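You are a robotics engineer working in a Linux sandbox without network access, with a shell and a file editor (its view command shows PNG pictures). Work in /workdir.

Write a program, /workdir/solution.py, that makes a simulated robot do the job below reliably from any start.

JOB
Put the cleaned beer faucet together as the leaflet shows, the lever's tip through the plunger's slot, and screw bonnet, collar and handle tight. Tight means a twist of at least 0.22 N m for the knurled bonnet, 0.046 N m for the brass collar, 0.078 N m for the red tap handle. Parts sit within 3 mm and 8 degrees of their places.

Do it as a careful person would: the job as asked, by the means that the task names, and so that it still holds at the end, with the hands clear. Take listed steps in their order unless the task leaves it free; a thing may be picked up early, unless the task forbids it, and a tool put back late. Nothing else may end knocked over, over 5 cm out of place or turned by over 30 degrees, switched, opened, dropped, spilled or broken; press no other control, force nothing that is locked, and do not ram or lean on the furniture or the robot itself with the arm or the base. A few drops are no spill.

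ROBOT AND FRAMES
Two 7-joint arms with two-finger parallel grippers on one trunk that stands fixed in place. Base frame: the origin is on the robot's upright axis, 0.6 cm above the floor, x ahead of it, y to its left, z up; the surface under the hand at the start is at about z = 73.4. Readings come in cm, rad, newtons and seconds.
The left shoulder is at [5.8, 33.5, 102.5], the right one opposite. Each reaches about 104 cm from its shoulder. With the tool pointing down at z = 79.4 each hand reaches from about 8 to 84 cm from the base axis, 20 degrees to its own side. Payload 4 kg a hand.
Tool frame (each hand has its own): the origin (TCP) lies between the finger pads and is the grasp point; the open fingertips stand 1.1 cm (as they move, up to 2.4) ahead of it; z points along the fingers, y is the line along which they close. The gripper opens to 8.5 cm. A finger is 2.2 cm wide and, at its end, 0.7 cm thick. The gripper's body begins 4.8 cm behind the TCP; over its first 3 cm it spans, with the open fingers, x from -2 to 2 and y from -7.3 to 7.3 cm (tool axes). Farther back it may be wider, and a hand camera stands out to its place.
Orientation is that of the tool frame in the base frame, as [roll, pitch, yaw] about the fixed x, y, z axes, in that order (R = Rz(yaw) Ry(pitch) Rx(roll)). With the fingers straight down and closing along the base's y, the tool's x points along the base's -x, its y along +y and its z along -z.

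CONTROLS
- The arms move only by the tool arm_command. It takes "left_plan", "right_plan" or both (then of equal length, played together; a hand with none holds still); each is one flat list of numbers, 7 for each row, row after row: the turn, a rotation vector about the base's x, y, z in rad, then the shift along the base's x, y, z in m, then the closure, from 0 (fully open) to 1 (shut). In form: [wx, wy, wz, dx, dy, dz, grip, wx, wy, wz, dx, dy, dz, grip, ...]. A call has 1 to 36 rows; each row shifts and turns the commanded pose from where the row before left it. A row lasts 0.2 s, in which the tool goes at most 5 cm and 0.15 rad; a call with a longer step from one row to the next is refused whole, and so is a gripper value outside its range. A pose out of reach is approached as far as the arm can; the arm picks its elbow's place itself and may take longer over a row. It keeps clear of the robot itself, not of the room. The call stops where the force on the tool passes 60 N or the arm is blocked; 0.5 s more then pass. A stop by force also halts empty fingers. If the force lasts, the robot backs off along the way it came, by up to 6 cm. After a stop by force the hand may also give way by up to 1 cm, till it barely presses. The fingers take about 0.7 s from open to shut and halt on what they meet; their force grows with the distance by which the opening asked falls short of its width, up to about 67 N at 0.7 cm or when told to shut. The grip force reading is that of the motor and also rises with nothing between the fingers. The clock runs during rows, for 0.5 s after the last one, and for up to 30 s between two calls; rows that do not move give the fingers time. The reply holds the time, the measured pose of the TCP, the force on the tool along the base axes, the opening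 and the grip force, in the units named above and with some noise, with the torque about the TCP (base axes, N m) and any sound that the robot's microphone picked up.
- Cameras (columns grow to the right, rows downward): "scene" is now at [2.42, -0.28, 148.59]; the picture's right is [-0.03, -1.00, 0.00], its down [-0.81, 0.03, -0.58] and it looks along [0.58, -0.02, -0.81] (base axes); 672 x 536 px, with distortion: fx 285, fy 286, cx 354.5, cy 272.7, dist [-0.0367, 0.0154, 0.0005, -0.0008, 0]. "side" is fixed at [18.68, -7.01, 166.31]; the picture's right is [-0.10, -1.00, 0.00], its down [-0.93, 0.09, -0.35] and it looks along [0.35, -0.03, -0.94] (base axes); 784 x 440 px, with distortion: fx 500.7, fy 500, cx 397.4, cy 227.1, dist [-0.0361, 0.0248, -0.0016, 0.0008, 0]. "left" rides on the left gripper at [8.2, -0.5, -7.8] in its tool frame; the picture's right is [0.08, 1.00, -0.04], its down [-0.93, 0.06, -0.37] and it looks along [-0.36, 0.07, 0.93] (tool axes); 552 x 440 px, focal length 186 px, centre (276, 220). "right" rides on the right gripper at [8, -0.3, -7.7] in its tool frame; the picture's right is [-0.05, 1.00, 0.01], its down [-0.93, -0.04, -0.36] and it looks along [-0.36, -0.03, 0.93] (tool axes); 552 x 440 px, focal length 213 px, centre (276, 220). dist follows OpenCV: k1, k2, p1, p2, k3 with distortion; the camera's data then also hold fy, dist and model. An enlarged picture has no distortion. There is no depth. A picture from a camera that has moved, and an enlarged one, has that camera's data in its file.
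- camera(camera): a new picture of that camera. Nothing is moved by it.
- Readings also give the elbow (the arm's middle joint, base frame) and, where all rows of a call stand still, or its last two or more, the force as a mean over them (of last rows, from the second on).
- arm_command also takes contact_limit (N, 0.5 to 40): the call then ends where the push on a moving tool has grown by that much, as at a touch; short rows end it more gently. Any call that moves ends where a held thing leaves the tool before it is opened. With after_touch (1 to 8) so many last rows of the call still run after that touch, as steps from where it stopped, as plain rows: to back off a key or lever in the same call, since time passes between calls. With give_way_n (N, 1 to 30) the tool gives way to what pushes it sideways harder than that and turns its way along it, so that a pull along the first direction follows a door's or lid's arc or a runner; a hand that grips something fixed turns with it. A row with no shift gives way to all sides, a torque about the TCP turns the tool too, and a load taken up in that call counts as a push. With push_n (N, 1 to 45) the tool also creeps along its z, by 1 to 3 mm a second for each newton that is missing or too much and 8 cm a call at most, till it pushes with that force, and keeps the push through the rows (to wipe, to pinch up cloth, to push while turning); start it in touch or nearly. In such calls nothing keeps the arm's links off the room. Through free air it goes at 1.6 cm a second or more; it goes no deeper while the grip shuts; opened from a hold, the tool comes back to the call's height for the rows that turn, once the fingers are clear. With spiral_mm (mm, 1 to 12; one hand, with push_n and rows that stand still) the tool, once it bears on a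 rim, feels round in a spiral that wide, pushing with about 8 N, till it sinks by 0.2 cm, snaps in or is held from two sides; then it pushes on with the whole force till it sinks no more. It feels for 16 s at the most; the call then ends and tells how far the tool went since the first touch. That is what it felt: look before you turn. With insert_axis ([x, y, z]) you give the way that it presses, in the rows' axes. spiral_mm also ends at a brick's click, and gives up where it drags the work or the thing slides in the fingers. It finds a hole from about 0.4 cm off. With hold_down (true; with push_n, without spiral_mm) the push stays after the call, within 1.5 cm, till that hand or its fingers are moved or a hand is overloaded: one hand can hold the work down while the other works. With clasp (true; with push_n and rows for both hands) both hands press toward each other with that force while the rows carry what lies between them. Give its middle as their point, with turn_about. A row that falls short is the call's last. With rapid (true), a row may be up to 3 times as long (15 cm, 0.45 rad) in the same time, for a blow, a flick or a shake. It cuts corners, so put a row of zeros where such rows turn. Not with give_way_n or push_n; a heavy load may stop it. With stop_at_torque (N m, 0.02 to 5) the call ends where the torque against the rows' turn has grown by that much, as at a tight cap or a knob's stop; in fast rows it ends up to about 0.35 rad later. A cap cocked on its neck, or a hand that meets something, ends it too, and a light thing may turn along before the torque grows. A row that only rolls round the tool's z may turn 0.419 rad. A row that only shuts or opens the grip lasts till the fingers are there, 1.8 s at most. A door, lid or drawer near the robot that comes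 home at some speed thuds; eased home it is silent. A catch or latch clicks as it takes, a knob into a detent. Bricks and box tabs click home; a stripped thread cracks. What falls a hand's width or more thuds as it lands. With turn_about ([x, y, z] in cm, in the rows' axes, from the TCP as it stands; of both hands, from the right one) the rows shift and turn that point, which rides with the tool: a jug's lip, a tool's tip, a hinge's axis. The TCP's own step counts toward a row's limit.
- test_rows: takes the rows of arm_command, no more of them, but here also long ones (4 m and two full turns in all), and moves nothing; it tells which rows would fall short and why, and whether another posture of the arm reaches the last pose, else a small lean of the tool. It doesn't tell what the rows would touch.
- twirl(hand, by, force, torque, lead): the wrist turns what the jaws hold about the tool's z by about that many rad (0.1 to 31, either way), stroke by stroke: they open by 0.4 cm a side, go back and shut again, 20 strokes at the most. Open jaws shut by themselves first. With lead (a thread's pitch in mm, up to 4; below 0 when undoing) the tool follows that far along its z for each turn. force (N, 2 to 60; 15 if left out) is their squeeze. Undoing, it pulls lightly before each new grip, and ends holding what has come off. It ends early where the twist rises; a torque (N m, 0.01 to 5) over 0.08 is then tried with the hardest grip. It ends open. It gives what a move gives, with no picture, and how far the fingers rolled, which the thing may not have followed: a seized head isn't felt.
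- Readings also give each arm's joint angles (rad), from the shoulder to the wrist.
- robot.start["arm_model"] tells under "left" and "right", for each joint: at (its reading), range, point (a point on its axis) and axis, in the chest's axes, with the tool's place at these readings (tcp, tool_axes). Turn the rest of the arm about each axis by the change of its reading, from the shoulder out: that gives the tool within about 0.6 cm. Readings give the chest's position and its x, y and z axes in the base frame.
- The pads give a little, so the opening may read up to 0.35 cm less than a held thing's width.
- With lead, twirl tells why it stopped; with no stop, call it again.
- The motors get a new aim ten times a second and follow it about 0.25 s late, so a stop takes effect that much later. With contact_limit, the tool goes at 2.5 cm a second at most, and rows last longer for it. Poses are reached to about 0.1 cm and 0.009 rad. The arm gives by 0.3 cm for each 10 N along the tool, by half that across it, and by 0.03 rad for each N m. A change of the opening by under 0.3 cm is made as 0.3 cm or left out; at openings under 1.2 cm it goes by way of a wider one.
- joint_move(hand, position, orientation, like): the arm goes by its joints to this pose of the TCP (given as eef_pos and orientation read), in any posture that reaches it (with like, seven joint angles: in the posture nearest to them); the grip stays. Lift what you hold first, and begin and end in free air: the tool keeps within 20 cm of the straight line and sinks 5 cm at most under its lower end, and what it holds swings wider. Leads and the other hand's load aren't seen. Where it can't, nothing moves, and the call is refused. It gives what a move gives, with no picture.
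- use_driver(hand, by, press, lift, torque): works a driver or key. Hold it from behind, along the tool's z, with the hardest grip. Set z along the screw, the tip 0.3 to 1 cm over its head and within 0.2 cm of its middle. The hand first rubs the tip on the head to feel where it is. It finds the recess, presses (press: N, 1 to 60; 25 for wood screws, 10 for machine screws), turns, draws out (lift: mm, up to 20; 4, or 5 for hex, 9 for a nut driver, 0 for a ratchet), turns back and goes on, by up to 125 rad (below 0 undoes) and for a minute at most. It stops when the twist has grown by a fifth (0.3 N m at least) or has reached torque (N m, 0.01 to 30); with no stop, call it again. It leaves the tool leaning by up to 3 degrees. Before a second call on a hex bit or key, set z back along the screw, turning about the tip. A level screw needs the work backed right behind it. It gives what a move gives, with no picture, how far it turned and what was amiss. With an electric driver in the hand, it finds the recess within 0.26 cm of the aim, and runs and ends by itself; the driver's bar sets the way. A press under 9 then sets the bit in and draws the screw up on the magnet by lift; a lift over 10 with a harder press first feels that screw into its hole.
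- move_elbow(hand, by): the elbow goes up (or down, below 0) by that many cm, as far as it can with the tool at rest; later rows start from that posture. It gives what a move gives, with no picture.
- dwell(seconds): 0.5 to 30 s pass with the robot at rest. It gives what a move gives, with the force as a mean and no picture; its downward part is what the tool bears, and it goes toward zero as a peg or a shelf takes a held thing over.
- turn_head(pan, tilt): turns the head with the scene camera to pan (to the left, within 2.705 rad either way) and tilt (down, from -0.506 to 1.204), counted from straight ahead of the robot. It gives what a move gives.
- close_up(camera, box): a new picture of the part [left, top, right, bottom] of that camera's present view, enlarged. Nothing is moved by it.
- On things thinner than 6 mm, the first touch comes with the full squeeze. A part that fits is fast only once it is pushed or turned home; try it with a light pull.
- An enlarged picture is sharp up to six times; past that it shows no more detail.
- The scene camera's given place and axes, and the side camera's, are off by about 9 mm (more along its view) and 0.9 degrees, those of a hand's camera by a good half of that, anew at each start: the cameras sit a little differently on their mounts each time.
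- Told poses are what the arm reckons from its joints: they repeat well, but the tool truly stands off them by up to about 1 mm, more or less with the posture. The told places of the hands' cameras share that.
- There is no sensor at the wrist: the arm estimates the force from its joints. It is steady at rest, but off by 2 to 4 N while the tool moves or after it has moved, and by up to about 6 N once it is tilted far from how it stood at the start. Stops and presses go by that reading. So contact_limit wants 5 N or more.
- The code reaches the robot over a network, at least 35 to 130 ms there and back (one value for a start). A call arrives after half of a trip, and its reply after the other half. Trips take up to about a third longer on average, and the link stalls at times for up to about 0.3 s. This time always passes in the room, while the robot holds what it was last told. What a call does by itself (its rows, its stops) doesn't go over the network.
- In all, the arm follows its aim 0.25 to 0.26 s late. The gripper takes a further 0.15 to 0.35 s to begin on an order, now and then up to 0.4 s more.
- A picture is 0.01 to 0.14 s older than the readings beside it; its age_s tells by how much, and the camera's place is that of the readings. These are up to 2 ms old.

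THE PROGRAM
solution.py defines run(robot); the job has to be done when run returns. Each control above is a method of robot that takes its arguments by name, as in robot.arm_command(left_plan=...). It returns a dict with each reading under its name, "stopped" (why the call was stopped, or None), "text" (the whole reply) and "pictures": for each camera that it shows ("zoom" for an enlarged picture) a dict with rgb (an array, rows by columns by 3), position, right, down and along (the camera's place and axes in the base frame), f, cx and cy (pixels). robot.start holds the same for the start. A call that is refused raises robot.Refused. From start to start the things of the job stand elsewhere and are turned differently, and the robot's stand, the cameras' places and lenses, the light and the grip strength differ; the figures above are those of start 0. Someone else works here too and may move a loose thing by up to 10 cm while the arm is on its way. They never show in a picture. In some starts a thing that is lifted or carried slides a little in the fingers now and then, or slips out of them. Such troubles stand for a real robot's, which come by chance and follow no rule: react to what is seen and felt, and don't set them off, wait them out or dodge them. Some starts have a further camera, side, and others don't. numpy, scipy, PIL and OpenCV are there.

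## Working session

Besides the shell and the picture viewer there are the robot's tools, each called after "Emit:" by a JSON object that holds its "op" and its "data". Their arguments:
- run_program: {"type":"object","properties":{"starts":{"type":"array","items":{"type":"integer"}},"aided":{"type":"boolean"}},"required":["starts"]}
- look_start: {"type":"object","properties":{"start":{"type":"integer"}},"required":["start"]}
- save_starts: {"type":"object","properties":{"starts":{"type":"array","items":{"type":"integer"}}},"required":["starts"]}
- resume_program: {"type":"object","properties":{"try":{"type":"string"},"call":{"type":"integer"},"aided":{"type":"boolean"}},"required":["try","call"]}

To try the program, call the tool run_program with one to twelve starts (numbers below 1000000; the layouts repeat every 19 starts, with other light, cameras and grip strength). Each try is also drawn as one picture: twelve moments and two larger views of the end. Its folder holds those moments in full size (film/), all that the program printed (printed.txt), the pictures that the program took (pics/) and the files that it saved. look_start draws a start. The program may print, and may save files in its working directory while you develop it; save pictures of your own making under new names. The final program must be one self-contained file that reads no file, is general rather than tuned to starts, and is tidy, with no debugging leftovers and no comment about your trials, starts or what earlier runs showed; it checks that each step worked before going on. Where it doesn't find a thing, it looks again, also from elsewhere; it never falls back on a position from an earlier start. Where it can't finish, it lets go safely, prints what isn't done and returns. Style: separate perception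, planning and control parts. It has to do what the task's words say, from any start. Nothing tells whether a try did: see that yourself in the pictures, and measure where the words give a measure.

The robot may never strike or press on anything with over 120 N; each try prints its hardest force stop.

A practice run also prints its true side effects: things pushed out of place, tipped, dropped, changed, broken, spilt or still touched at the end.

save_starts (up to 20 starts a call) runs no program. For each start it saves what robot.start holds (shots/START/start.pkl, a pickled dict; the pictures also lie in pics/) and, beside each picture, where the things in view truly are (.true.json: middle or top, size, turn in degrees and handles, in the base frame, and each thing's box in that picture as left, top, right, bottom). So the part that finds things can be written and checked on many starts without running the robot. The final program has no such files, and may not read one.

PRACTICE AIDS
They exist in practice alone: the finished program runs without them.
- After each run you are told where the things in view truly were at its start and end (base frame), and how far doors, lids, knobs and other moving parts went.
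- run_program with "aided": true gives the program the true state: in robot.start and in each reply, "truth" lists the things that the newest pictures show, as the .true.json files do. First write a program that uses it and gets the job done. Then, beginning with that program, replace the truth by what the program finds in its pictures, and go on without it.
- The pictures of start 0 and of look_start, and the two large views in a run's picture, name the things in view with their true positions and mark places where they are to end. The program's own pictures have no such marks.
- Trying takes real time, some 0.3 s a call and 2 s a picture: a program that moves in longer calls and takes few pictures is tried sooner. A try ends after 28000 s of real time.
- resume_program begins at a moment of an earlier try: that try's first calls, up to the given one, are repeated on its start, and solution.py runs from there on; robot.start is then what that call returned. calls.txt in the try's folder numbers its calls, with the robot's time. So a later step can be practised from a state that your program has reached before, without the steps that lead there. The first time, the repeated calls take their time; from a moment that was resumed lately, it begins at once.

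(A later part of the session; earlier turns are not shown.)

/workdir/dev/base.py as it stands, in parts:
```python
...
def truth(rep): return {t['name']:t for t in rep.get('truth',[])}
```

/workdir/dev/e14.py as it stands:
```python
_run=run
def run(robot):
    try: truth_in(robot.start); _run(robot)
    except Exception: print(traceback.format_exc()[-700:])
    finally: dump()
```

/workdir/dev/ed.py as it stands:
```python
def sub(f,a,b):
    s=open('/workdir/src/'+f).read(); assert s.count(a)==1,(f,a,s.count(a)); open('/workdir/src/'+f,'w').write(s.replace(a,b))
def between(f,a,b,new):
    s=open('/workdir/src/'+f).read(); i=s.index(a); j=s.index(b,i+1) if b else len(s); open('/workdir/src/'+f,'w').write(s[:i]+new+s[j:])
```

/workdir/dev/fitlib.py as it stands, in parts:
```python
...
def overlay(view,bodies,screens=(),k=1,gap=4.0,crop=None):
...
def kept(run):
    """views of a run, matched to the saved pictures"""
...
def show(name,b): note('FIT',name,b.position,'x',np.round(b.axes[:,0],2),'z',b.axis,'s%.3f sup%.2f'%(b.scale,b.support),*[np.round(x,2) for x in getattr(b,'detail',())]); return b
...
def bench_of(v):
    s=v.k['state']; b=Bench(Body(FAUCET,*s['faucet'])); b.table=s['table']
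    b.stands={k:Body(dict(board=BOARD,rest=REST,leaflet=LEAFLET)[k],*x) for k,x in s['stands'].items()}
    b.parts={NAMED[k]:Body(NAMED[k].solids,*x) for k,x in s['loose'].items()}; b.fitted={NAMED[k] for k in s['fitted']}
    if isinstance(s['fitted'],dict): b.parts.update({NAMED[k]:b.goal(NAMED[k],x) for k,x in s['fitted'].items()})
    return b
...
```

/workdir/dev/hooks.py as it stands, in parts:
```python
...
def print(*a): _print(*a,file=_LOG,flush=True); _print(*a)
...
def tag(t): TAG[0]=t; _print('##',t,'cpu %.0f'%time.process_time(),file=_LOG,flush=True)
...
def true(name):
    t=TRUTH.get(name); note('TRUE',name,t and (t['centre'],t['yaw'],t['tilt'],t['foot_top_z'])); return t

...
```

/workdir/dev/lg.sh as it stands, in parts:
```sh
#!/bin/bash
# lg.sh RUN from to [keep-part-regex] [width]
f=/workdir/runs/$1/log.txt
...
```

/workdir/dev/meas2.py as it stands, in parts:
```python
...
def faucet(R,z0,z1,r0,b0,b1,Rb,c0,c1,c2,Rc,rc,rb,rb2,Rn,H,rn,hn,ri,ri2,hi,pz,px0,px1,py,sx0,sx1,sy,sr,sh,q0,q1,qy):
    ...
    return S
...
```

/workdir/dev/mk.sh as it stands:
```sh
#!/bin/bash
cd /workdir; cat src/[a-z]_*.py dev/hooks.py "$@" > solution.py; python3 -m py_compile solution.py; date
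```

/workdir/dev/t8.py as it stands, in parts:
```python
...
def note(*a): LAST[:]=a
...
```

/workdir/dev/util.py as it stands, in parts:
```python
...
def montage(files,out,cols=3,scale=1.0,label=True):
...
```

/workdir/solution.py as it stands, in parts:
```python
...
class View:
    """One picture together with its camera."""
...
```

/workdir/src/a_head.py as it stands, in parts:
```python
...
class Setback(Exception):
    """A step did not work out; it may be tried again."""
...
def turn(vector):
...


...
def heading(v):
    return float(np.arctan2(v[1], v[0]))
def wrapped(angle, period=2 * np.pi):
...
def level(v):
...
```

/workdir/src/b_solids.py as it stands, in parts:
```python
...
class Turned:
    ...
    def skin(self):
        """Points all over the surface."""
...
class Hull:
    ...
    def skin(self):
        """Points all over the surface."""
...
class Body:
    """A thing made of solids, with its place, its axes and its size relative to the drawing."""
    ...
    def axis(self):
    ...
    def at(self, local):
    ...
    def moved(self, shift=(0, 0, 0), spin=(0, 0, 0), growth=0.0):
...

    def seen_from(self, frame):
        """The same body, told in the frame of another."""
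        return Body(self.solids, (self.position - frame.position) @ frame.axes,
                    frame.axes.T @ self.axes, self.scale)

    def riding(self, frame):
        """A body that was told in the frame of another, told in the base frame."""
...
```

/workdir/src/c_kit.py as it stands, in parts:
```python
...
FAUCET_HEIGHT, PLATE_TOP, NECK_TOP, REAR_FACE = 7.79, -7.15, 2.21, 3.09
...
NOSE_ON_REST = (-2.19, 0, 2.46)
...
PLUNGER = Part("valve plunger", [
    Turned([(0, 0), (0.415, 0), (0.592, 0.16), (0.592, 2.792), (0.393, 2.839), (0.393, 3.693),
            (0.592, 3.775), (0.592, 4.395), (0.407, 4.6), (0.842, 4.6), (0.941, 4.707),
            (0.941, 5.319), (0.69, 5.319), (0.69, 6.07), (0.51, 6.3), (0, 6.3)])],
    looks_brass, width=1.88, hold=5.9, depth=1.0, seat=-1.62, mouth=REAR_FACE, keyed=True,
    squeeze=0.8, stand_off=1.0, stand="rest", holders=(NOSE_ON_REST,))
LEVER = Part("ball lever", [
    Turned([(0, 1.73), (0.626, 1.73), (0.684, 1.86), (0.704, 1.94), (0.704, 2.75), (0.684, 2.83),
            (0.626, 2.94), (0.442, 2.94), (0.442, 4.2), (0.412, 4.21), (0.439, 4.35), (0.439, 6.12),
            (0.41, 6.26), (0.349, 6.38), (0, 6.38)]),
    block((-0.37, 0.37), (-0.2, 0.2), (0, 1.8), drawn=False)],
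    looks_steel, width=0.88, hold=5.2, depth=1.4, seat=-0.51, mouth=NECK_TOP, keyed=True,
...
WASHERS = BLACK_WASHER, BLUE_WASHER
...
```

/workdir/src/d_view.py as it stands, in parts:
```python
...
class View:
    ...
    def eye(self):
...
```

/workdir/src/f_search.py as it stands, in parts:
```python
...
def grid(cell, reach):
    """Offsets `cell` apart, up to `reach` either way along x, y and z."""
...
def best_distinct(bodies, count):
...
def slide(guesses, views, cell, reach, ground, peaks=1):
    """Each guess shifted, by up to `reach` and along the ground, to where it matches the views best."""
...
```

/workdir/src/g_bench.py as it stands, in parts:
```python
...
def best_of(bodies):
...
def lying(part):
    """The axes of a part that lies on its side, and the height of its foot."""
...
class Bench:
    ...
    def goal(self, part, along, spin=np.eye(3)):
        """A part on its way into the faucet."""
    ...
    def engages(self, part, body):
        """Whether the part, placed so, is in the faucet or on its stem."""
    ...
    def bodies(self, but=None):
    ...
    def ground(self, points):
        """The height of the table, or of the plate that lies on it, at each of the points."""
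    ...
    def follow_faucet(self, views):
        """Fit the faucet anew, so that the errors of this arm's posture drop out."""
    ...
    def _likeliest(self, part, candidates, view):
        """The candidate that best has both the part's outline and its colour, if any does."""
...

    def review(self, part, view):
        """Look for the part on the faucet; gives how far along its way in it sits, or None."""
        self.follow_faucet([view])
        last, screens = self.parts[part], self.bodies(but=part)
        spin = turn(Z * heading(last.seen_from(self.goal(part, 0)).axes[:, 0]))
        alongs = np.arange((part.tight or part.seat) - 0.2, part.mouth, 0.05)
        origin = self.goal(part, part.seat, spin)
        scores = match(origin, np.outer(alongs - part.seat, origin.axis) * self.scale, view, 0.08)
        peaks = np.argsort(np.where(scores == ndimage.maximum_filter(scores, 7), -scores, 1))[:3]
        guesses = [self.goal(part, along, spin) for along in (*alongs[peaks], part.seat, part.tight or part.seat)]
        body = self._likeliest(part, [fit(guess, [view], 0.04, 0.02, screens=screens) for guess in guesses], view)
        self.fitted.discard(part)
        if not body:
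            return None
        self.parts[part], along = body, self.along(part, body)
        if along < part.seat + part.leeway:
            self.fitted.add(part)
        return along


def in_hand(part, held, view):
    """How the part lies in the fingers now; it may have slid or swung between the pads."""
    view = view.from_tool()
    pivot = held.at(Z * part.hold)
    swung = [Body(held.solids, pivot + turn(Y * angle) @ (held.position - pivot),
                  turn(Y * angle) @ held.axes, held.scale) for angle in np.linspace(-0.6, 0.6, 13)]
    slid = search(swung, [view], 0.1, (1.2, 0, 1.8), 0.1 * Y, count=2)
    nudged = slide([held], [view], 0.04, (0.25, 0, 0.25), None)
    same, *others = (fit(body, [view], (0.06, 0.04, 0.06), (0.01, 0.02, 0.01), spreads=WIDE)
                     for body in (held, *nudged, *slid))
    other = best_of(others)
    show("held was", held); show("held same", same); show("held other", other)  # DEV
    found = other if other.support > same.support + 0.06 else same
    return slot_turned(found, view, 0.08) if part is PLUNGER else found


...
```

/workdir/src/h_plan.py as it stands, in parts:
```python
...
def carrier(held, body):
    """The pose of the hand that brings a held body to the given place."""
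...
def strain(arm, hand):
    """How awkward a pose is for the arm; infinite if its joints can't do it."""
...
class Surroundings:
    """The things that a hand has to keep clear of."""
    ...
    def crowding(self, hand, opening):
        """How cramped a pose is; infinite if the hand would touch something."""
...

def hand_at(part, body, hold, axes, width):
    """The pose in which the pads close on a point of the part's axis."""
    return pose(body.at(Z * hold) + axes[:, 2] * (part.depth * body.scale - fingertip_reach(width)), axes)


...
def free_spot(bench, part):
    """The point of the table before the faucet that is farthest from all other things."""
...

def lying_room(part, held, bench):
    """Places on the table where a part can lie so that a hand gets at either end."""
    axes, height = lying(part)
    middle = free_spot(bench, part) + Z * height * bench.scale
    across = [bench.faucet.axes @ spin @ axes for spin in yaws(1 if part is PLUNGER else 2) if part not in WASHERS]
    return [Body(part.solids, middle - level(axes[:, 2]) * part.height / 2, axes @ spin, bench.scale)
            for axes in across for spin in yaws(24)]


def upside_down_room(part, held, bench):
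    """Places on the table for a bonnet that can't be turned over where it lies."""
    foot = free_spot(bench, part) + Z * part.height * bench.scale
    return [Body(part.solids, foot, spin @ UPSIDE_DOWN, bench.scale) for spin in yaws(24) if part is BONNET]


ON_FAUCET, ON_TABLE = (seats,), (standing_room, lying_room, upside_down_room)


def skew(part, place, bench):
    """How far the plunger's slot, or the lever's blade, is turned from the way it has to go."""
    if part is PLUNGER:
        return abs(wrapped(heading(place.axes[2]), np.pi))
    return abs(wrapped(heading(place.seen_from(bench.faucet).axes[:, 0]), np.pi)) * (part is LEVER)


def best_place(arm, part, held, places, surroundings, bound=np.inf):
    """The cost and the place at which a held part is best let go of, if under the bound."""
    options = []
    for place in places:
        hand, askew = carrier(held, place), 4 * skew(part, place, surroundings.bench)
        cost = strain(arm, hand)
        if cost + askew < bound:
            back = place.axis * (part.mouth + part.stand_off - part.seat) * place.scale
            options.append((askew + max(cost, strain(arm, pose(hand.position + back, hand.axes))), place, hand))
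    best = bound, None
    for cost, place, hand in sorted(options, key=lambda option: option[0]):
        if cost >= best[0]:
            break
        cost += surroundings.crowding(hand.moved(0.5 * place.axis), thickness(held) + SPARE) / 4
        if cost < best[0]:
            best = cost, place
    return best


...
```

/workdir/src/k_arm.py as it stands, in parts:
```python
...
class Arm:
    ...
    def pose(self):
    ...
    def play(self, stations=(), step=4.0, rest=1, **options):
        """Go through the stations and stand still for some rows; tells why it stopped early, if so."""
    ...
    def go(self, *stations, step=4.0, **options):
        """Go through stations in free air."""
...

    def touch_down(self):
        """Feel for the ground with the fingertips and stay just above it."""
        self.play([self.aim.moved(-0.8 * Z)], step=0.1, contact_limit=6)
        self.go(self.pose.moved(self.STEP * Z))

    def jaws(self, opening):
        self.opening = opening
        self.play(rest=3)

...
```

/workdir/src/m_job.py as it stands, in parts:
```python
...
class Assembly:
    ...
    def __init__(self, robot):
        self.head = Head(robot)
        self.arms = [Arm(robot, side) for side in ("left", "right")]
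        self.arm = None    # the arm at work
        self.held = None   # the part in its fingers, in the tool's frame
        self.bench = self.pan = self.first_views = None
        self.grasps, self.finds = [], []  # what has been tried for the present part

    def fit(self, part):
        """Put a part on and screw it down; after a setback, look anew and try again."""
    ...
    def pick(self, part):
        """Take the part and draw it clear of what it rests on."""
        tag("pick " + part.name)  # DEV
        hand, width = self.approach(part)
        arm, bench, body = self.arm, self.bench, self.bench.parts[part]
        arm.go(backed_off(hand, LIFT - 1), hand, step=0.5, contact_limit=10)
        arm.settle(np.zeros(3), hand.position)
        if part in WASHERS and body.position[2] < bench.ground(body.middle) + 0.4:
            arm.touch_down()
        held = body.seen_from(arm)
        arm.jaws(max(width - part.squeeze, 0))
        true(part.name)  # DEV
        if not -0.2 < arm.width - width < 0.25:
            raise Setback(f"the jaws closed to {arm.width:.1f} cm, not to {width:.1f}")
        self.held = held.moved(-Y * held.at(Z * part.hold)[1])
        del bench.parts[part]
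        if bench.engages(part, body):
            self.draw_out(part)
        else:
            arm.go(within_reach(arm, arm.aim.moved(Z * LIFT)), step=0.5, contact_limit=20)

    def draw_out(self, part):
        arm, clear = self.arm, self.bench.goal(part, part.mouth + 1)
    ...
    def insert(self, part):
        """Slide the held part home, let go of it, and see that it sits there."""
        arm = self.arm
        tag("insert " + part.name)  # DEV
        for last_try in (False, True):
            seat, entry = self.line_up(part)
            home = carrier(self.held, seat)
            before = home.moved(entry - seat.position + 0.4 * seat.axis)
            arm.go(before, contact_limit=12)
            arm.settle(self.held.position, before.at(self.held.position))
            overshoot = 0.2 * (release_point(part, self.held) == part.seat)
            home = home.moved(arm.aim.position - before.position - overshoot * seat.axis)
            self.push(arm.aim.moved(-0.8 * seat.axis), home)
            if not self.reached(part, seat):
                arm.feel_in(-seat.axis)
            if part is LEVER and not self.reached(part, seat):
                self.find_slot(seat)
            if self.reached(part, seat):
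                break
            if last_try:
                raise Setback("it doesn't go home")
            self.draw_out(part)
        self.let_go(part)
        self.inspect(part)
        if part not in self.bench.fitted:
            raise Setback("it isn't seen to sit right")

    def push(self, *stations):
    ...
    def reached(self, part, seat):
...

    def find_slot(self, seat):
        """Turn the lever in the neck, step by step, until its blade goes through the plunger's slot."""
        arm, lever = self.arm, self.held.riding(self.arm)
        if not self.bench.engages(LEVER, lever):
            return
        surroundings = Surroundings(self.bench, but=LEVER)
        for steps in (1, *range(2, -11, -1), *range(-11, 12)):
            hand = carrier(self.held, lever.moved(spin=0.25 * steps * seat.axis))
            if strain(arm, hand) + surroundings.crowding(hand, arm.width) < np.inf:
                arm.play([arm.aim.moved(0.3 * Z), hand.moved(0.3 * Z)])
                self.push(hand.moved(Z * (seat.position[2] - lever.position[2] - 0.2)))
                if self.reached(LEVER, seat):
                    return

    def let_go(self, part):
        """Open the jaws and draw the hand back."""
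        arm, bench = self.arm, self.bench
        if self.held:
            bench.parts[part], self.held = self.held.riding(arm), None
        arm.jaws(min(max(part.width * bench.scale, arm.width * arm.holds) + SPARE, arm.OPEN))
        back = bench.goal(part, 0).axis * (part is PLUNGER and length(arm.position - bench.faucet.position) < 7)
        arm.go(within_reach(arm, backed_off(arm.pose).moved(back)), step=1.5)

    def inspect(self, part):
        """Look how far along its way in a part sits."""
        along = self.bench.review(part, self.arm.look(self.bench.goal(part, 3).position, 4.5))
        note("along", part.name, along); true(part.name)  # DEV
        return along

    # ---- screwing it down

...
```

```bash
cd /workdir && ls runs | tail -22 | tr '\n' ' '; echo; for r in runs/02[01]_start{8,14,16}; do [ -d $r ] && echo == $r && dev/lg.sh $(basename $r) "pick ball lever" "pick black" "lever" 150 | grep -v "held \|FIT board" | head -40; done
```

```text
013_start0 014_start0 015_start0 016_start0 017_start0 018_start11 018_start8 019_start11 019_start13 019_start16 019_start8 020_start11 020_start13 020_start8 021_start16 021_start22 021_start33 021_start8 022_start0 023_start0 024_start0 025_start0 
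== runs/020_start8
## pick lever cpu 34
 plan lever 0.00 left [0. 0. 0. 1.72]
 [131.6] r n1 d[0.04 0. 0.93] p[66.3 6.85 88.43] lean[0.00 -0.15] yaw-1.45 f[0.8 -1.1 -0.5] w3.0 g0.0 
 [136.8] r n19 d[-26.3 -64.86 11.51] p[40.04 -57.94 99.97] lean[0.00 0.00] yaw-2.19 f[-0.2 -1.3 0.1] w3.0 g0.0 
 [140.0] l n12 d[21.72 -28.81 -11.78] p[61.56 29.09 88.22] lean[0. -0.00] yaw1.71 f[1.5 -1.4 0.1] w1.96 g0.1 
 FIT lever [61.56 29.20 74.6] z [0. 0. 1.] sup0.69 0.69 1.0 ERR[0.07 0.11 -0.24]
 FIT lever [62.39 30.00 74.6] z [0. 0. 1.] sup0.33 0.33 1.0 ERR[0.89 0.91 -0.24]
 FIT lever [61.53 29.15 74.6] z [0. 0. 1.] sup0.62 0.62 1.0 ERR[0.04 0.06 -0.24]
 [144.4] l n11 d[-0.03 -0.05 -4.2] cl10 p[61.37 29.16 81.03] lean[0. -0.00] yaw1.72 f[1.9 -0.3 1.3] w1.96 g0.0 
 [150.0] l n3 d[0. 0. 0.] p[61.49 29.14 81.02] lean[0.00 -0.00] yaw1.72 f[0.6 0.3 0.5] w0.93 g57.9 
 TRUE lever ([61.5, 29.1, 78.2], -60.0, 1, [74.8, 81.5])
 [152.6] l n10 d[0.02 -0.02 4.23] cl20 p[61.46 29.12 85.3] lean[0.00 -0.00] yaw1.72 f[1.5 -1. -0.9] w0.93 g57.6 
## insert lever cpu 34
 [154.9] l n8 d[0.88 -18.1 7.84] p[62.39 11.03 93.01] lean[0. -0.00] yaw1.68 f[1.8 1. -1.9] w0.93 g57.6 
 TRUE lever ([65.8, 11.4, 90.2], -62.0, 0, [86.9, 93.6])
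 FIT lever [65.77 11.44 86.64] z [0.00 0.00 1.] sup0.00 ERR[-0.01 0.05 -0.19]
 key 24.00 [0.19 0.16 0.15 0.12 0.07 0.06 0.06 0.1 0.14 0.19 0.22 0.23 0.24 0.26 0.29 0.35 0.41 0.51 0.59 0.55 0.38]
 [164.1] l n14 d[0. 0. -3.48] cl8 p[65.98 11.36 88.23] lean[0.01 -0.00] yaw1.68 f[1. -0.7 1.5] w0.93 g57.3 stopped in row 13 (left hand): CONTACT
 at [-0.04 0.02 0.38]
 [181.4] l n3 d[0. 0. 0.] {'push_n': 8, 'spiral_mm': 3, 'insert_axis': [-0.0, -0.0, -1.0]} p[65.97 11.51 88.22] lean[-0.01 -0.01] yaw1.65 f[-0.5 -0.7 
 at [-0.00 0.02 0.37]
 [183.8] l n9 d[0. -0.15 3.9] cl20 p[66.14 11.63 91.55] lean[0.00 -0.01] yaw1.66 f[1.7 -1.2 -1.2] w0.93 g57.5 
 [185.0] l n3 d[-0.17 -0.27 0.57] cl20 p[65.98 11.36 92.1] lean[0. -0.00] yaw1.67 f[1.2 -0.7 -0.7] w0.93 g57.6 
 TRUE lever ([66.0, 11.3, 90.2], -63.0, 0, [86.8, 93.5])
 FIT lever [65.96 11.34 86.61] z [0.00 0.00 1.] sup0.00 ERR[-0.02 0.08 -0.22]
 key 21.0 [0.2 0.18 0.18 0.19 0.17 0.13 0.12 0.18 0.28 0.28 0.25 0.25 0.25 0.26 0.28 0.39 0.48 0.51 0.5 0.45 0.39]
 [194.1] l n14 d[0. 0. -3.48] cl8 p[65.97 11.39 88.2] lean[0.01 -0.00] yaw1.67 f[0.7 -0.7 2.3] w0.93 g57.7 stopped in row 13 (left hand): CONTACT
 at [-0.05 -0.00 0.38]
 [201.4] l n3 d[0. 0. 0.] {'push_n': 8, 'spiral_mm': 3, 'insert_axis': [-0.0, -0.0, -1.0]} p[65.76 11.4 88.21] lean[0.00 -0.04] yaw1.66 f[-0.4 -0.3 8.
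 at [-0.04 0.02 0.40]
 [203.8] l n9 d[0.2 -0.06 3.87] cl20 p[65.96 11.33 92.03] lean[0.00 0.00] yaw1.67 f[0.7 -0.8 -0.5] w0.93 g57.5 
 TRUE lever ([65.9, 11.4, 90.1], -67.0, 1, [86.8, 93.5])
 FIT lever [65.80 11.43 86.52] z [0.01 0.00 1.] sup0.00 ERR[-0.04 0.04 -0.21]
 key 21.0 [0.15 0.13 0.13 0.12 0.1 0.08 0.07 0.08 0.1 0.13 0.16 0.18 0.24 0.29 0.36 0.45 0.54 0.55 0.39 0.27 0.25]
 [214.3] l n14 d[0. 0. -3.48] cl8 p[65.98 11.38 88.16] lean[0.00 -0.00] yaw1.67 f[-1.7 0.5 7.1] w0.93 g57.0 stopped in row 14 (left hand): CONTACT
 at [-0.04 -0.01 0.33]
 [221.6] l n3 d[0. 0. 0.] {'push_n': 8, 'spiral_mm': 3, 'insert_axis': [-0.0, -0.0, -1.0]} p[65.79 11.42 88.17] lean[0.00 -0.03] yaw1.66 f[-0.3 1.1 6.
 at [-0.05 -0.00 0.34]
 [224.0] l n9 d[0.16 -0.07 3.93] cl20 p[65.95 11.34 92.07] lean[0.00 -0.01] yaw1.67 f[2.8 -1. 0.2] w0.93 g57.1 
Traceback (most recent call last):
== runs/021_start8
## pick lever cpu 73
 plan lever seats 0.02 left [0. 0. 0. 2.61]
 [188.6] r n1 d[-0.01 0.14 0.79] p[66.39 6.17 88.33] lean[0.01 -0.06] yaw-1.46 f[-0.1 -0.2 -1.7] w2.96 g0.1 
 [193.3] r n19 d[-26.4 -64.11 11.71] p[39.89 -57.91 100.02] lean[0.00 0.] yaw-2.20 f[-0.5 -0.5 -0.9] w2.96 g0.0 
 [196.4] l n12 d[21.77 -28.81 -11.79] p[61.67 29.08 88.21] lean[-0. 0.00] yaw2.61 f[2.3 -0.3 -0.6] w1.92 g0.1 
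 FIT lever [61.45 29.17 74.63] z [0. 0. 1.] sup0.79 0.79 1.0 ERR[-0.05 0.08 -0.21]
 FIT lever [61.50 29.13 74.66] z [-0.00 0.00 1.] sup0.72 0.72 1.0 ERR[-0.02 0.05 -0.17]
 [199.9] l n2 d[-0.31 -0.02 -2.98] cl12 p[61.33 29.1 85.21] lean[-0.00 0.00] yaw2.62 f[1.5 0. 0.4] w1.92 g0.1 
 FIT lever [61.56 29.09 74.79] z [-0.00 0.00 1.] sup0.75 0.75 1.0 ERR[0.05 0.02 -0.04]
 FIT lever [61.48 29.15 74.63] z [0. 0. 1.] sup0.69 0.69 1.0 ERR[-0.02 0.06 -0.21]
 [202.7] l n10 d[0.08 -0.03 -4.04] cl10 p[61.43 29.06 81.2] lean[-0.01 -0.] yaw2.62 f[1.9 -0.1 0.3] w1.89 g0.1 
 [207.5] l n3 d[0. 0. 0.] p[61.53 29.18 81.23] lean[-0.00 -0.00] yaw2.62 f[2.1 0.5 0.9] w0.93 g34.0 
 TRUE lever ([61.5, 29.1, 78.2], -59.0, 1, [74.8, 81.5])
 [210.1] l n10 d[0. 0. 4.2] cl20 p[61.51 29.17 85.49] lean[-0.01 -0.00] yaw2.62 f[2. -0.8 -0.5] w0.93 g34.7 
## insert lever cpu 75
 [213.5] l n14 d[0.72 -16.09 7.66] p[62.26 13.07 93.19] lean[0.00 0.00] yaw1.15 f[0.3 -0.9 -1.] w0.93 g35.4 
 TRUE lever ([65.9, 11.6, 90.1], -144.0, 1, [86.7, 93.5])
 FIT lever [65.89 11.64 86.60] z [0.00 0.00 1.] sup0.00 ERR[-0. 0.08 -0.14]
 [217.1] l n2 d[0.05 -0.19 -1.8] cl12 p[65.95 11.3 91.29] lean[0.01 0.00] yaw1.15 f[-0.3 0.4 1.] w0.93 g34.8 
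 [220.2] l n14 d[0. 0. -3.47] cl8 p[65.99 11.31 88.55] lean[0.01 0.00] yaw1.15 f[1. -0.7 2.] w0.93 g34.6 stopped in row 12 (left hand): CONTACT
 at [-0.01 0.00 0.56]
 [233.9] l n3 d[0. 0. 0.] {'push_n': 8, 'spiral_mm': 3, 'insert_axis': [-0.0, -0.0, -1.0]} p[66.12 11.28 88.56] lean[0.01 0.02] yaw1.16 f[-0.4 -0.5 7.
 at [-0.00 0.01 0.57]
 [235.3] l n4 d[0.04 0.03 0.3] p[66.19 11.33 88.79] lean[0.00 0.02] yaw1.42 f[2.1 0.1 -0.4] w0.93 g34.8 
 [236.9] l n6 d[0. 0. -1.08] cl8 p[66.13 11.35 88.51] lean[0.00 0.02] yaw1.42 f[1.9 1.2 1.8] w0.93 g34.9 stopped in row 5 (left hand): CONTACT
 at [-0.05 -0.00 0.52]
 [238.3] l n4 d[0.06 0. 0.35] p[66.16 11.27 88.88] lean[-0.00 0.02] yaw1.66 f[0.8 0. -2.5] w0.93 g35.4 
 [239.8] l n6 d[0. 0. -1.08] cl8 p[66.16 11.35 88.47] lean[0. 0.02] yaw1.66 f[1.5 -0.5 0.6] w0.93 g35.2 stopped in row 4 (left hand): CONTACT
 at [-0.00 -0.02 0.48]
 [241.2] l n4 d[0. -0.04 0.39] p[66.21 11.27 88.81] lean[0.00 0.02] yaw1.42 f[2.1 -0.1 -0.3] w0.93 g34.7 
 [242.6] l n6 d[0. 0. -1.08] cl8 p[66.14 11.29 88.51] lean[0.00 0.02] yaw1.42 f[0.1 0.1 0.2] w0.93 g34.7 stopped in row 4 (left hand): CONTACT
 at [0.01 -0.01 0.52]
 [244.0] l n4 d[-0.02 -0.01 0.35] p[66.19 11.24 88.86] lean[0.01 0.01] yaw1.16 f[0.7 0.3 -1.7] w0.93 g34.6 
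 [245.3] l n6 d[0. 0. -1.08] cl8 p[66.09 11.27 88.53] lean[0.01 0.01] yaw1.16 f[-0.2 -0.2 1.1] w0.93 g34.6 stopped in row 4 (left hand): CONTACT
 at [0.00 0.00 0.54]
 [246.8] l n4 d[-0.02 -0.01 0.33] p[66.16 11.31 88.84] lean[0.01 0.01] yaw0.92 f[0.4 -0.9 -1.] w0.93 g34.1 
 [248.3] l n6 d[0. 0. -1.08] cl8 p[66.08 11.31 88.54] lean[0.01 0.01] yaw0.92 f[-0.4 -1.1 0.3] w0.93 g34.0 stopped in row 5 (left hand): CONTACT
 at [-0.05 0.02 0.55]
 [249.7] l n4 d[-0.06 -0.06 0.32] p[66.07 11.18 88.85] lean[0.02 0.01] yaw0.66 f[1.3 -1. -1.4] w0.93 g34.8 
 [251.2] l n6 d[0. 0. -1.08] cl8 p[66.06 11.24 88.49] lean[0.02 0.01] yaw0.67 f[0.3 0. 1.] w0.93 g35.0 stopped in row 5 (left hand): CONTACT
== runs/021_start16
## pick lever cpu 36
 plan lever seats 0.74 right [0.07 -0.12 0. -2.61]
 [101.6] r n9 d[14.48 23.44 0.58] p[72.85 -3.5 88.47] lean[0.06 -0.12] yaw-2.61 f[-1.4 1.2 0.6] w1.89 g0.0 
 FIT lever [73.11 -3.36 75.26] z [0. 0. 1.] sup0.79 0.79 1.0 ERR[0.01 -0.07 0.03]
 FIT lever [73.13 -3.36 75.27] z [-0.00 0. 1.] sup0.72 0.72 1.0 ERR[0.02 -0.06 0.04]
 [103.8] r n2 d[0.09 0. -2.8] cl12 p[73.04 -3.49 85.64] lean[0.06 -0.12] yaw-2.61 f[-1.2 -0.1 -0.2] w1.89 g0.0 
 FIT lever [73.13 -3.33 75.26] z [0. 0. 1.] sup0.81 0.81 1.0 ERR[0.03 -0.03 0.03]
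 FIT lever [73.15 -3.31 75.29] z [-0.00 -0.00 1.] sup0.72 0.72 1.0 ERR[0.04 -0.02 0.06]
 [106.7] r n11 d[0.02 0.04 -4.2] cl10 p[73.05 -3.5 81.46] lean[0.06 -0.12] yaw-2.61 f[-1.3 -0.3 0.9] w1.89 g0.2 
 [109.4] r n3 d[0. 0. 0.] p[73.02 -3.42 81.46] lean[0.06 -0.12] yaw-2.61 f[-1.4 -0.4 0.8] w0.9 g22.5 
 TRUE lever ([73.2, -3.3, 78.4], 7.0, 0, [75.3, 81.6])
 [111.9] r n10 d[0. 0. 4.2] cl20 p[73.04 -3.4 85.74] lean[0.06 -0.12] yaw-2.61 f[-0.4 0.4 -0.6] w0.9 g22.3 
## insert lever cpu 36
 [115.3] r n14 d[-17.12 -19.66 7.13] p[55.92 -23.13 92.85] lean[0.13 0.03] yaw-1.28 f[0.4 0.3 -0.1] w0.9 g22.9 
 TRUE lever ([59.7, -21.9, 89.7], 83.0, 0, [86.6, 92.9])
 FIT lever [59.64 -21.91 86.59] z [0.00 -0.00 1.] sup0.00 ERR[-0.04 -0.03 0.06]
 [118.4] r n2 d[0.01 -0.01 -1.81] cl12 p[59.71 -22.02 91.06] lean[0.13 0.03] yaw-1.27 f[-1.6 0.2 0.7] w0.9 g21.9 
 [122.7] r n14 d[0. 0. -3.3] cl8 p[59.74 -21.97 87.88] lean[0.13 0.03] yaw-1.28 f[-1. 0.6 4.5] w0.9 g22.8 
 at [-0.01 0.02 0.]
 at [-0.01 0.02 0.]
 at [-0.01 0.02 0.]
 [124.2] r n3 d[0. 0. 0.] p[59.64 -21.96 87.69] lean[0.13 0.03] yaw-1.28 f[-0.7 -0.1 1.8] w1.89 g0.0 
 [125.5] r n4 d[-0.07 -0.04 4.23] p[59.62 -22.03 91.93] lean[0.13 0.03] yaw-1.28 f[-0.8 -0.6 -0.5] w1.89 g0.0 
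 FIT lever [59.73 -21.84 81.71] z [-0.00 -0.00 1.] sup0.84 0.84 1.0 ERR[0.03 -0.05 0.08]
 FIT lever [59.73 -21.85 81.66] z [0. -0.00 1.] sup0.82 0.82 1.0 ERR[0.03 -0.06 0.03]
 along lever -0.46
 TRUE lever ([59.7, -21.8, 84.8], 83.0, 0, [81.7, 88.0])
## pick black  cpu 37
```

```bash
cd /workdir && rm -rf src_old && cp -r src src_old && cat > tmp/p1.py <<'EOF'
exec(open('dev/ed.py').read())
between('k_arm.py','    def touch_down(self):','    def jaws(self','''    def pinch(self, opening):
        """Close the jaws while the fingertips bear lightly on the ground."""
        self.play(rest=3, push_n=4)
        self.opening = opening
        self.play(rest=5, push_n=4)
        self.aim = pose(self.position, self.aim.axes)

''')
sub('m_job.py','''        if part in WASHERS and body.position[2] < bench.ground(body.middle) + 0.4:
            arm.touch_down()
        held = body.seen_from(arm)
        arm.jaws(max(width - part.squeeze, 0))
''','''        if body.skin[:, 2].max() < bench.ground(body.middle) + (1.6 if part is LEVER else 0.75):
            arm.pinch(width - part.squeeze)
            held = body.seen_from(arm)
        else:
            held = body.seen_from(arm)
            arm.jaws(max(width - part.squeeze, 0))
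''')
sub('m_job.py','''        self.grasps, self.finds = [], []  # what has been tried for the present part
''','''        self.grasps, self.finds = [], []  # what has been tried for the present part
        self.pushed_home = None           # the part that was last felt to reach its seat
''')
sub('m_job.py','''        arm = self.arm
        tag("insert " + part.name)  # DEV
''','''        arm, self.pushed_home = self.arm, None
        tag("insert " + part.name)  # DEV
''')
sub('m_job.py','''            self.draw_out(part)
        self.let_go(part)
        self.inspect(part)
''','''            self.draw_out(part)
        self.pushed_home = part
        self.let_go(part)
        self.inspect(part)
''')
sub('m_job.py','''        note("along", part.name, along); true(part.name)  # DEV
''','''        note("along", part.name, along); true(part.name)  # DEV
        if part.keyed and part is not self.pushed_home:
            self.bench.fitted.discard(part)
''')
between('m_job.py','    def find_slot(self','    def let_go(self','''    def find_slot(self, seat):
        """Turn the lever in the neck, step by step, until its blade goes through the plunger's slot."""
        arm, lever = self.arm, self.held.riding(self.arm)
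        if not self.bench.engages(LEVER, lever):
            return
        if not held_lengthwise(self.held):
            raise Setback("it has to be taken anew from above")
        surroundings = Surroundings(self.bench, but=LEVER)
        steps = 0
        for end in (2, -9, 13):
            while steps != end:
                hand = carrier(self.held, lever.moved(spin=0.25 * (steps + np.sign(end)) * seat.axis))
                if strain(arm, hand) + surroundings.crowding(hand, arm.width) == np.inf:
                    break
                steps += np.sign(end)
                arm.play([arm.aim.moved(0.3 * Z), hand.moved(0.3 * Z)])
                self.push(hand.moved(Z * (seat.position[2] - lever.position[2] - 0.2)))
                if self.reached(LEVER, seat):
                    return

''')
sub('h_plan.py','''def hand_at(part''','''def held_lengthwise(held):
    return abs(held.axis[2]) > 0.88


def hand_at(part''')
between('h_plan.py','def lying_room(','def upside_down_room','''def room_on_rest(part, held, bench):
    """The ways in which the plunger can lie on its rest."""
    rest = bench.stands.get(part.stand)
    return [Body(part.solids, rest.at(way @ NOSE_ON_REST), rest.axes @ way @ part.axes @ spin, bench.scale)
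            for way in yaws(2) for spin in yaws(24) if part is PLUNGER and rest]


def lying_room(part, held, bench):
    """Places on the table where a part can be laid, so that a hand gets at either end."""
    axes, height = lying(part)
    middle = free_spot(bench, part) + Z * height * bench.scale
    across = [bench.faucet.axes @ spin @ axes for spin in yaws(1 if part is PLUNGER else 2) if part not in WASHERS]
    places = [Body(part.solids, middle - level(axes[:, 2]) * part.height / 2, axes @ spin, bench.scale)
              for axes in across for spin in yaws(48)]
    return [place for place in places if abs(carrier(held, place).axes[2, 1]) < 0.1]


''')
sub('h_plan.py','(standing_room, lying_room, upside_down_room)','(standing_room, room_on_rest, lying_room, upside_down_room)')
between('h_plan.py','def skew(','def best_place','''def skew(part, held, place, bench):
    """How far the plunger's slot, or the lever's blade, is turned from the way it has to go."""
    if part is PLUNGER:
        return abs(wrapped(heading(place.axes[2]), np.pi))
    if part is LEVER and held_lengthwise(held):
        return abs(wrapped(heading(place.seen_from(bench.faucet).axes[:, 0]), np.pi))
    return 0.0


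''')
sub('h_plan.py','skew(part, place, surroundings.bench)','skew(part, held, place, surroundings.bench)')
EOF
python3 tmp/p1.py && dev/mk.sh dev/e14.py && sed -n 1,60p dev/t8.py
```

```text
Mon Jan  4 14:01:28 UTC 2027
# planning sweep: parts lying about in every direction
exec(open('/workdir/dev/fitlib.py').read())
import time,collections
LAST=[]
def note(*a): LAST[:]=a
class A:
    def __init__(s,side): s.side=side; s.sign=1 if side=='left' else -1; s.shoulder=np.array([5.8,33.5*s.sign,102.5])
    _split=Arm._split
arms=[A('left'),A('right')]
FAIL=[]; rng=np.random.default_rng(1)
for r in sys.argv[1:]:
    V=kept(r); v=[v for v in V if v.tag=='pick valve plunger'][0]
    for part in PARTS:
        b=bench_of(v)
        for p in PARTS[:PARTS.index(part)]: b.parts[p]=b.goal(p,p.tight or p.seat); b.fitted.add(p)
        for p in PARTS[PARTS.index(part)+1:]:
            c=v.truth[p.name]['centre']
            if length(b.parts[p].at(Z*p.height/2)-c)>1: b.parts[p]=Body(p.solids,np.array(c)-Z*p.height/2*b.scale,scale=b.scale)
        for turns,h in postures(part):
            out=[]; t0=time.time()
            for k in range(10):
                while True:
                    axes=turn(Z*rng.uniform(0,6.3))@turns[0]@turn(Z*rng.uniform(0,6.3)*(part is PLUNGER))
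                    p=b.faucet.position+rng.uniform((-12,-20,0),(10,25,0)); p[2]=b.ground(p+axes[:,2]*part.height/2)+h*b.scale
                    body=Body(part.solids,p,axes,b.scale)
                    if not any(o.contains(body.skin+.05*Z).any() for o in b.bodies(part)) and b.stands['leaflet'].local(body.skin)[:,1].max()<0: break
                b.parts[part]=body
                try: plan_pick(arms,part,b,[]); out.append('%s%.0f'%(dict(seats='S',standing_room='u',lying_room='l',upside_down_room='d')[LAST[2]].replace('S','S' if LAST[6][0]=='p' else 'm'),LAST[3]))
                except Setback: out.append('--'); FAIL.append((part.name,np.round(b.faucet.local(body.middle)[:2],1),np.round(b.stands['leaflet'].local(body.middle)[1],1),np.round(b.stands['board'].local(body.middle)[:2],1)))
            print(r,part.name[-12:],'z%.0f'%turns[0][2,2],*out,'%.1fs'%((time.time()-t0)/10),flush=True)
for f in FAIL: print(*f)
```

```bash
cd /workdir && cat > tmp/p2.py <<'EOF'
exec(open('dev/ed.py').read())
sub('b_solids.py','''    def seen_from(self, frame):''','''    def swung(self, spin, pivot):
        return self.moved((turn(spin) - np.eye(3)) @ (self.position - pivot), spin)

    def seen_from(self, frame):''')
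sub('g_bench.py','''    pivot = held.at(Z * part.hold)
    swung = [Body(held.solids, pivot + turn(Y * angle) @ (held.position - pivot),
                  turn(Y * angle) @ held.axes, held.scale) for angle in np.linspace(-0.6, 0.6, 13)]
''','''    swung = [held.swung(Y * angle, held.at(Z * part.hold)) for angle in np.linspace(-0.6, 0.6, 13)]
''')
sub('g_bench.py','''        body = self._likeliest(part, [fit(guess, [view], 0.04, 0.02, screens=screens) for guess in guesses], view)
        self.fitted.discard(part)
''','''        found = [fit(guess, [view], 0.04, 0.02, screens=screens) for guess in guesses]
        body = self._likeliest(part, found + (self._leaning_levers(spin, view) if part is LEVER else []), view)
        self.fitted.discard(part)
''')
sub('g_bench.py','''    def review(self, part, view):''','''    def _leaning_levers(self, spin, view):
        """Placings of a lever that stands askew in the neck."""
        guesses = [self.goal(LEVER, LEVER.seat + 0.7, spin).swung(lean, self.faucet.at(Z * NECK_TOP))
                   for lean in grid(0.07, (0.35, 0.35, 0))]
        found = [fit(guess, [view], (0.08, 0.08, 0.2), 0.05 * (X + Y), screens=self.bodies(but=LEVER))
                 for guess in best_distinct(slide(guesses, [view], 0.1, (0.1, 0.1, 0.7), None), 3)]
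        for body in found:
            body.support -= 0.08
        return found

    def review(self, part, view):''')
EOF
python3 tmp/p2.py && dev/mk.sh dev/e14.py && cat dev/fitlib.py | head -50; grep -n "along ball lever" -B12 runs/023_start0/log.txt | grep "view\|along\|TRUE" | head
```

```text
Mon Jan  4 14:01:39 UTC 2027
import sys,pickle; sys.path.insert(0,'/workdir/dev')
import glob
for _f in sorted(glob.glob('/workdir/src/[a-z]_*.py')): exec(compile(open(_f).read(),_f,'exec'))
from util import montage, load
np.set_printoptions(precision=3, suppress=True, linewidth=200)
def overlay(view,bodies,screens=(),k=1,gap=4.0,crop=None):
    im=cv2.resize(view.rgb,None,fx=k,fy=k,interpolation=cv2.INTER_CUBIC)
    allp=[]
    for b in bodies:
        t=Trace(b,view,4,[x for x in list(bodies)+list(screens) if x is not b],gap)
        if not len(t.local): continue
        o,w=t.nearest_edges(2)
        for p,oo,ww in zip(t.pixels,o,w):
            q=(p+.5)*k-.5; allp.append(q)
            im[int(round(q[1])),int(round(q[0]))]=(0,255,0) if abs(oo)<1.2 and ww>.2 else (255,0,255)
            if k>1: cv2.circle(im,(int(round(q[0]*16)),int(round(q[1]*16))),12,(0,255,0) if abs(oo)<1.2 and ww>.2 else (255,0,255),-1,cv2.LINE_AA,4)
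    if crop and allp:
        allp=np.array(allp); a=np.maximum(allp.min(0)-crop,0).astype(int); b=(allp.max(0)+crop).astype(int); im=im[a[1]:b[1],a[0]:b[0]]
    return im
def genfit(make,x0,sig,spreads=(8,5,3,2,1.5,1.5),verbose=True):
    """make(x)-> list of (body,view,error,screens). Slow generic fit, shape may depend on x."""
    from scipy.spatial import cKDTree
    x=np.array(x0,float); sig=np.array(sig,float)
    for sp in spreads:
        items=make(x); tr=[]
        for b,v,e,sc in items:
            v.mount.error=e; t=Trace(b,v,int(2*sp+2),sc); tr.append((t,)+t.nearest_edges(sp))
        J=[]
        for i in range(len(x)):
            h=sig[i]*1e-3; x2=x.copy(); x2[i]+=h; col=[]
            for (b,v,e,sc),(t,o,w),(b0,_,e0,_) in zip(make(x2),tr,items):
                loc=t.local
                if b.solids is not b0.solids and len(loc):
                    v.mount.error=e0
                    if not hasattr(t,'idx'):
                        t.eye=b0.local(v.eye); t.sp=5*v.pixel_size(b0.position)
                        t.raw=[s.origin+s.edges((t.eye-s.origin)@s.axes,t.sp)[0]@s.axes.T for s in b0.solids if s.drawn]
                        t.idx=cKDTree(np.vstack(t.raw)).query(loc)[1]
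                    raw=[]
                    for s,s0,r0 in zip([s for s in b.solids if s.drawn],[s for s in b0.solids if s.drawn],t.raw):
                        same=np.array_equal(s.origin,s0.origin) and (np.array_equal(s.profile,s0.profile) if hasattr(s,'profile') else np.array_equal(s.corners,s0.corners))
                        r=r0 if same else s.origin+s.edges((t.eye-s.origin)@s.axes,t.sp)[0]@s.axes.T
                        raw.append(r if r.shape==r0.shape and np.abs(r-r0).max(initial=0)<50*h else r0)
                    loc=np.vstack(raw)[t.idx]
                col.append(((v.project(b.at(loc),e)-t.pixels)*t.normals).sum(1)/1e-3)
            J.append(np.concatenate(col))
        J=np.array(J).T; o=np.concatenate([a[1] for a in tr]); w=np.concatenate([a[2] for a in tr])
        d=np.zeros(len(x)); z=(x-x0)/sig
        for it in range(8):
            r=o-J@d; ww=w/(1+(r/(sp*.4))**2)**2*.1
299-    view 52 right
303:    along ball lever None
304-    TRUE ball lever ([48.9, -19.4, 74.0], 8.0, 94, [73.0, 75.0])
306-    view 53 right
310:    along ball lever None
405-  [404.9] r n34 d[-0.87  1.75 -1.44] {'contact_limit': 8} p[ 55.37 -14.13  87.08] lean[ 0.021 -0.901] yaw-1.400 f[ 4.5 -3.2  0.1] w0.41 g0.9 J[ 1.5  1.4  1.6  2.3 -2.2  1.   2.8] stopped in row 24 (right hand): the force on the tool changed by as much as was asked; the commanded pose now lies on the row's line, as far along as the tool got
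411-    view 68 right
415:    along ball lever -0.3063486290629444
```

```bash
cd /workdir && sed -n 50,100p dev/fitlib.py | grep -n "def \|QUIET" ; cat > dev/t9.py <<'EOF'
exec(open('/workdir/dev/fitlib.py').read())
import time
for r,n in (('023_start0',68),):
    V=kept(r); v=V[n]; b=bench_of(v); t0=time.time()
    print(b.review(LEVER,v), v.truth['ball lever'], time.time()-t0)
for r in ('021_start16','021_start22','021_start33'):
    V=kept(r); v=[v for v in V if v.tag=='insert ball lever'][-1]; b=bench_of(v)
    print(b.review(LEVER,v))
EOF
OMP_NUM_THREADS=1 python3 dev/t9.py 2>&1 | cut -c1-220
```

```text
7:def kept(run):
22:QUIET=[False]
23:def note(*a):
24:    if not QUIET[0]: print('   ',*a)
25:def show(name,b): note('FIT',name,b.position,'x',np.round(b.axes[:,0],2),'z',b.axis,'s%.3f sup%.2f'%(b.scale,b.support),*[np.round(x,2) for x in getattr(b,'detail',())]); return b
27:def bench_of(v):
33:def part_of(v): return NAMED[v.tag.split(' ',1)[1]]
34:def held_of(v): return Body(part_of(v).solids,*v.k['state']['held']) if v.k['state']['held'] else None
    FIT faucet [ 57.206 -12.878  81.153] x [ 0.01 -1.    0.  ] z [0. 0. 1.] s1.002 sup0.71
    FIT ball lever [ 57.214 -12.882  80.846] x [ 0.79 -0.62 -0.01] z [ 0.009 -0.006  1.   ] s1.002 sup0.42 0.42 0.97 [0.87 0.8  0.72]
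    FIT ball lever [ 57.211 -12.881  81.495] x [ 0.79 -0.62 -0.01] z [ 0.008 -0.001  1.   ] s1.002 sup0.39 0.39 0.88 [0.89 0.82 0.72]
-0.3063486290629444 {'name': 'ball lever', 'centre': [57.1, -12.7, 84.5], 'size': [1.4, 1.4, 6.4], 'yaw': 151.0, 'tilt': 8, 'foot_top_z': [81.2, 87.7]} 0.5667352676391602
    FIT faucet [ 59.748 -21.841  82.171] x [-0.23 -0.97  0.  ] z [0. 0. 1.] s0.992 sup0.71
    FIT ball lever [ 59.73  -21.845  81.713] x [0.23 0.97 0.  ] z [-0.001 -0.002  1.   ] s0.992 sup0.84 0.84 1.0 [0.89 0.88 0.89]
    FIT ball lever [ 59.731 -21.85   81.666] x [0.23 0.97 0.  ] z [ 0.    -0.005  1.   ] s0.992 sup0.82 0.82 1.0 [0.89 0.89 0.89]
-0.46125406001856084
    FIT faucet [ 59.001 -26.619  81.438] x [-0.21 -0.98  0.  ] z [0. 0. 1.] s1.014 sup0.67
    FIT ball lever [ 58.977 -26.616  80.969] x [-0.21 -0.98 -0.  ] z [-0.005  0.001  1.   ] s1.014 sup0.76 0.76 1.0 [1.17 1.12 1.17]
    FIT ball lever [ 58.979 -26.621  80.922] x [-0.21 -0.98 -0.01] z [-0.005 -0.004  1.   ] s1.014 sup0.74 0.74 1.0 [1.15 1.11 1.16]
-0.46222897488495607
    FIT faucet [ 57.202 -23.249  81.822] x [-0.24 -0.97  0.  ] z [0. 0. 1.] s1.042 sup0.63
    FIT ball lever [ 57.203 -23.257  81.237] x [-0.95 -0.32 -0.  ] z [-0.001 -0.003  1.   ] s1.042 sup0.64 0.64 1.0 [1.08 1.03 1.21]
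    FIT ball lever [ 57.205 -23.259  81.287] x [-0.95 -0.32  0.  ] z [ 0.003 -0.006  1.   ] s1.042 sup0.63 0.63 1.0 [1.09 1.03 1.21]
-0.5612085218055484
```

```bash
cd /workdir && cat > dev/t9.py <<'EOF'
exec(open('/workdir/dev/fitlib.py').read())
V=kept('023_start0'); v=V[68]; b=bench_of(v); b.follow_faucet([v])
F=b._leaning_levers(np.eye(3),v)
for f in F: show('l',f); print(f.at(Z*3.19))
montage([cv2.resize(v.rgb,None,fx=.7,fy=.7)]+[cv2.resize(overlay(v,[F[0]],[b.faucet],k=2),None,fx=.35,fy=.35,interpolation=cv2.INTER_AREA)],'tmp/a.png')
EOF
OMP_NUM_THREADS=1 python3 dev/t9.py 2>&1 | cut -c1-220; grep -n "def montage" -A8 dev/util.py
```

```text
    FIT faucet [ 57.206 -12.878  81.153] x [ 0.01 -1.    0.  ] z [0. 0. 1.] s1.002 sup0.71
    FIT l [ 57.015 -13.057  81.453] x [ 0.02 -0.99  0.13] z [0.064 0.131 0.989] s1.002 sup0.40
[ 57.221 -12.638  84.614]
    FIT l [ 57.317 -12.495  80.87 ] x [ 0.01 -0.99 -0.14] z [ 0.    -0.137  0.991] s1.002 sup0.26
[ 57.318 -12.934  84.035]
    FIT l [ 56.959 -13.576  81.085] x [ 0.03 -0.94  0.34] z [0.072 0.34  0.938] s1.002 sup0.30
[ 57.188 -12.491  84.081]
14:def montage(files,out,cols=3,scale=1.0,label=True):
15-    from PIL import ImageDraw
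16-    ims=[Image.open(f).convert('RGB') if isinstance(f,str) else Image.fromarray(f) for f in files]
17-    w=max(i.width for i in ims);h=max(i.height for i in ims)
18-    w=int(w*scale);h=int(h*scale)
19-    W=Image.new('RGB',(w*min(cols,len(ims)),h*((len(ims)+cols-1)//cols)))
20-    for i,m in enumerate(ims):
21-        m=m.resize((int(m.width*scale),int(m.height*scale)),Image.LANCZOS)
22-        if label: 
```

View /workdir/tmp/a.png

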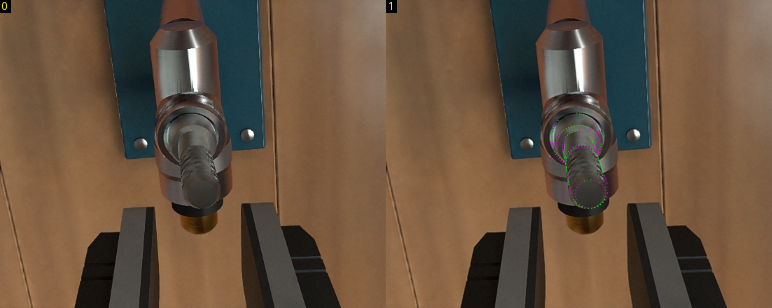

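```bash
cd /workdir && cat > tmp/p3.py <<'EOF'
exec(open('dev/ed.py').read())
sub('g_bench.py','''        found = [fit(guess, [view], (0.08, 0.08, 0.2), 0.05 * (X + Y), screens=self.bodies(but=LEVER))
                 for guess in best_distinct(slide(guesses, [view], 0.1, (0.1, 0.1, 0.7), None), 3)]
        for body in found:
            body.support -= 0.08
        return found
''','''        return [fit(guess, [view], (0.08, 0.08, 0.2), 0.05 * (X + Y), screens=self.bodies(but=LEVER))
                for guess in best_distinct(slide(guesses, [view], 0.1, (0.1, 0.1, 0.7), None), 3)]
''')
sub('g_bench.py','''        body = self._likeliest(part, found + (self._leaning_levers(spin, view) if part is LEVER else []), view)
''','''        if part is LEVER and best_of(found).support < self.SURE:
            found += self._leaning_levers(spin, view)
        body = self._likeliest(part, found, view)
''')
EOF
python3 tmp/p3.py && cat > dev/strip.py <<'EOF'
import glob,re
s=''.join(open(f).read() for f in sorted(glob.glob('/workdir/src/[a-z]_*.py')))
s=''.join(l for l in s.splitlines(True) if not l.rstrip().endswith('# DEV'))
s=re.sub(r'\n        view = View\(picture, self.mount\)\n        return view\n','\n        return View(picture, self.mount)\n',s)
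open('/workdir/solution.py','w').write(s.rstrip()+'\n')
EOF
dev/mk.sh dev/e14.py
```

```text
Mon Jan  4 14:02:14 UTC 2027
```

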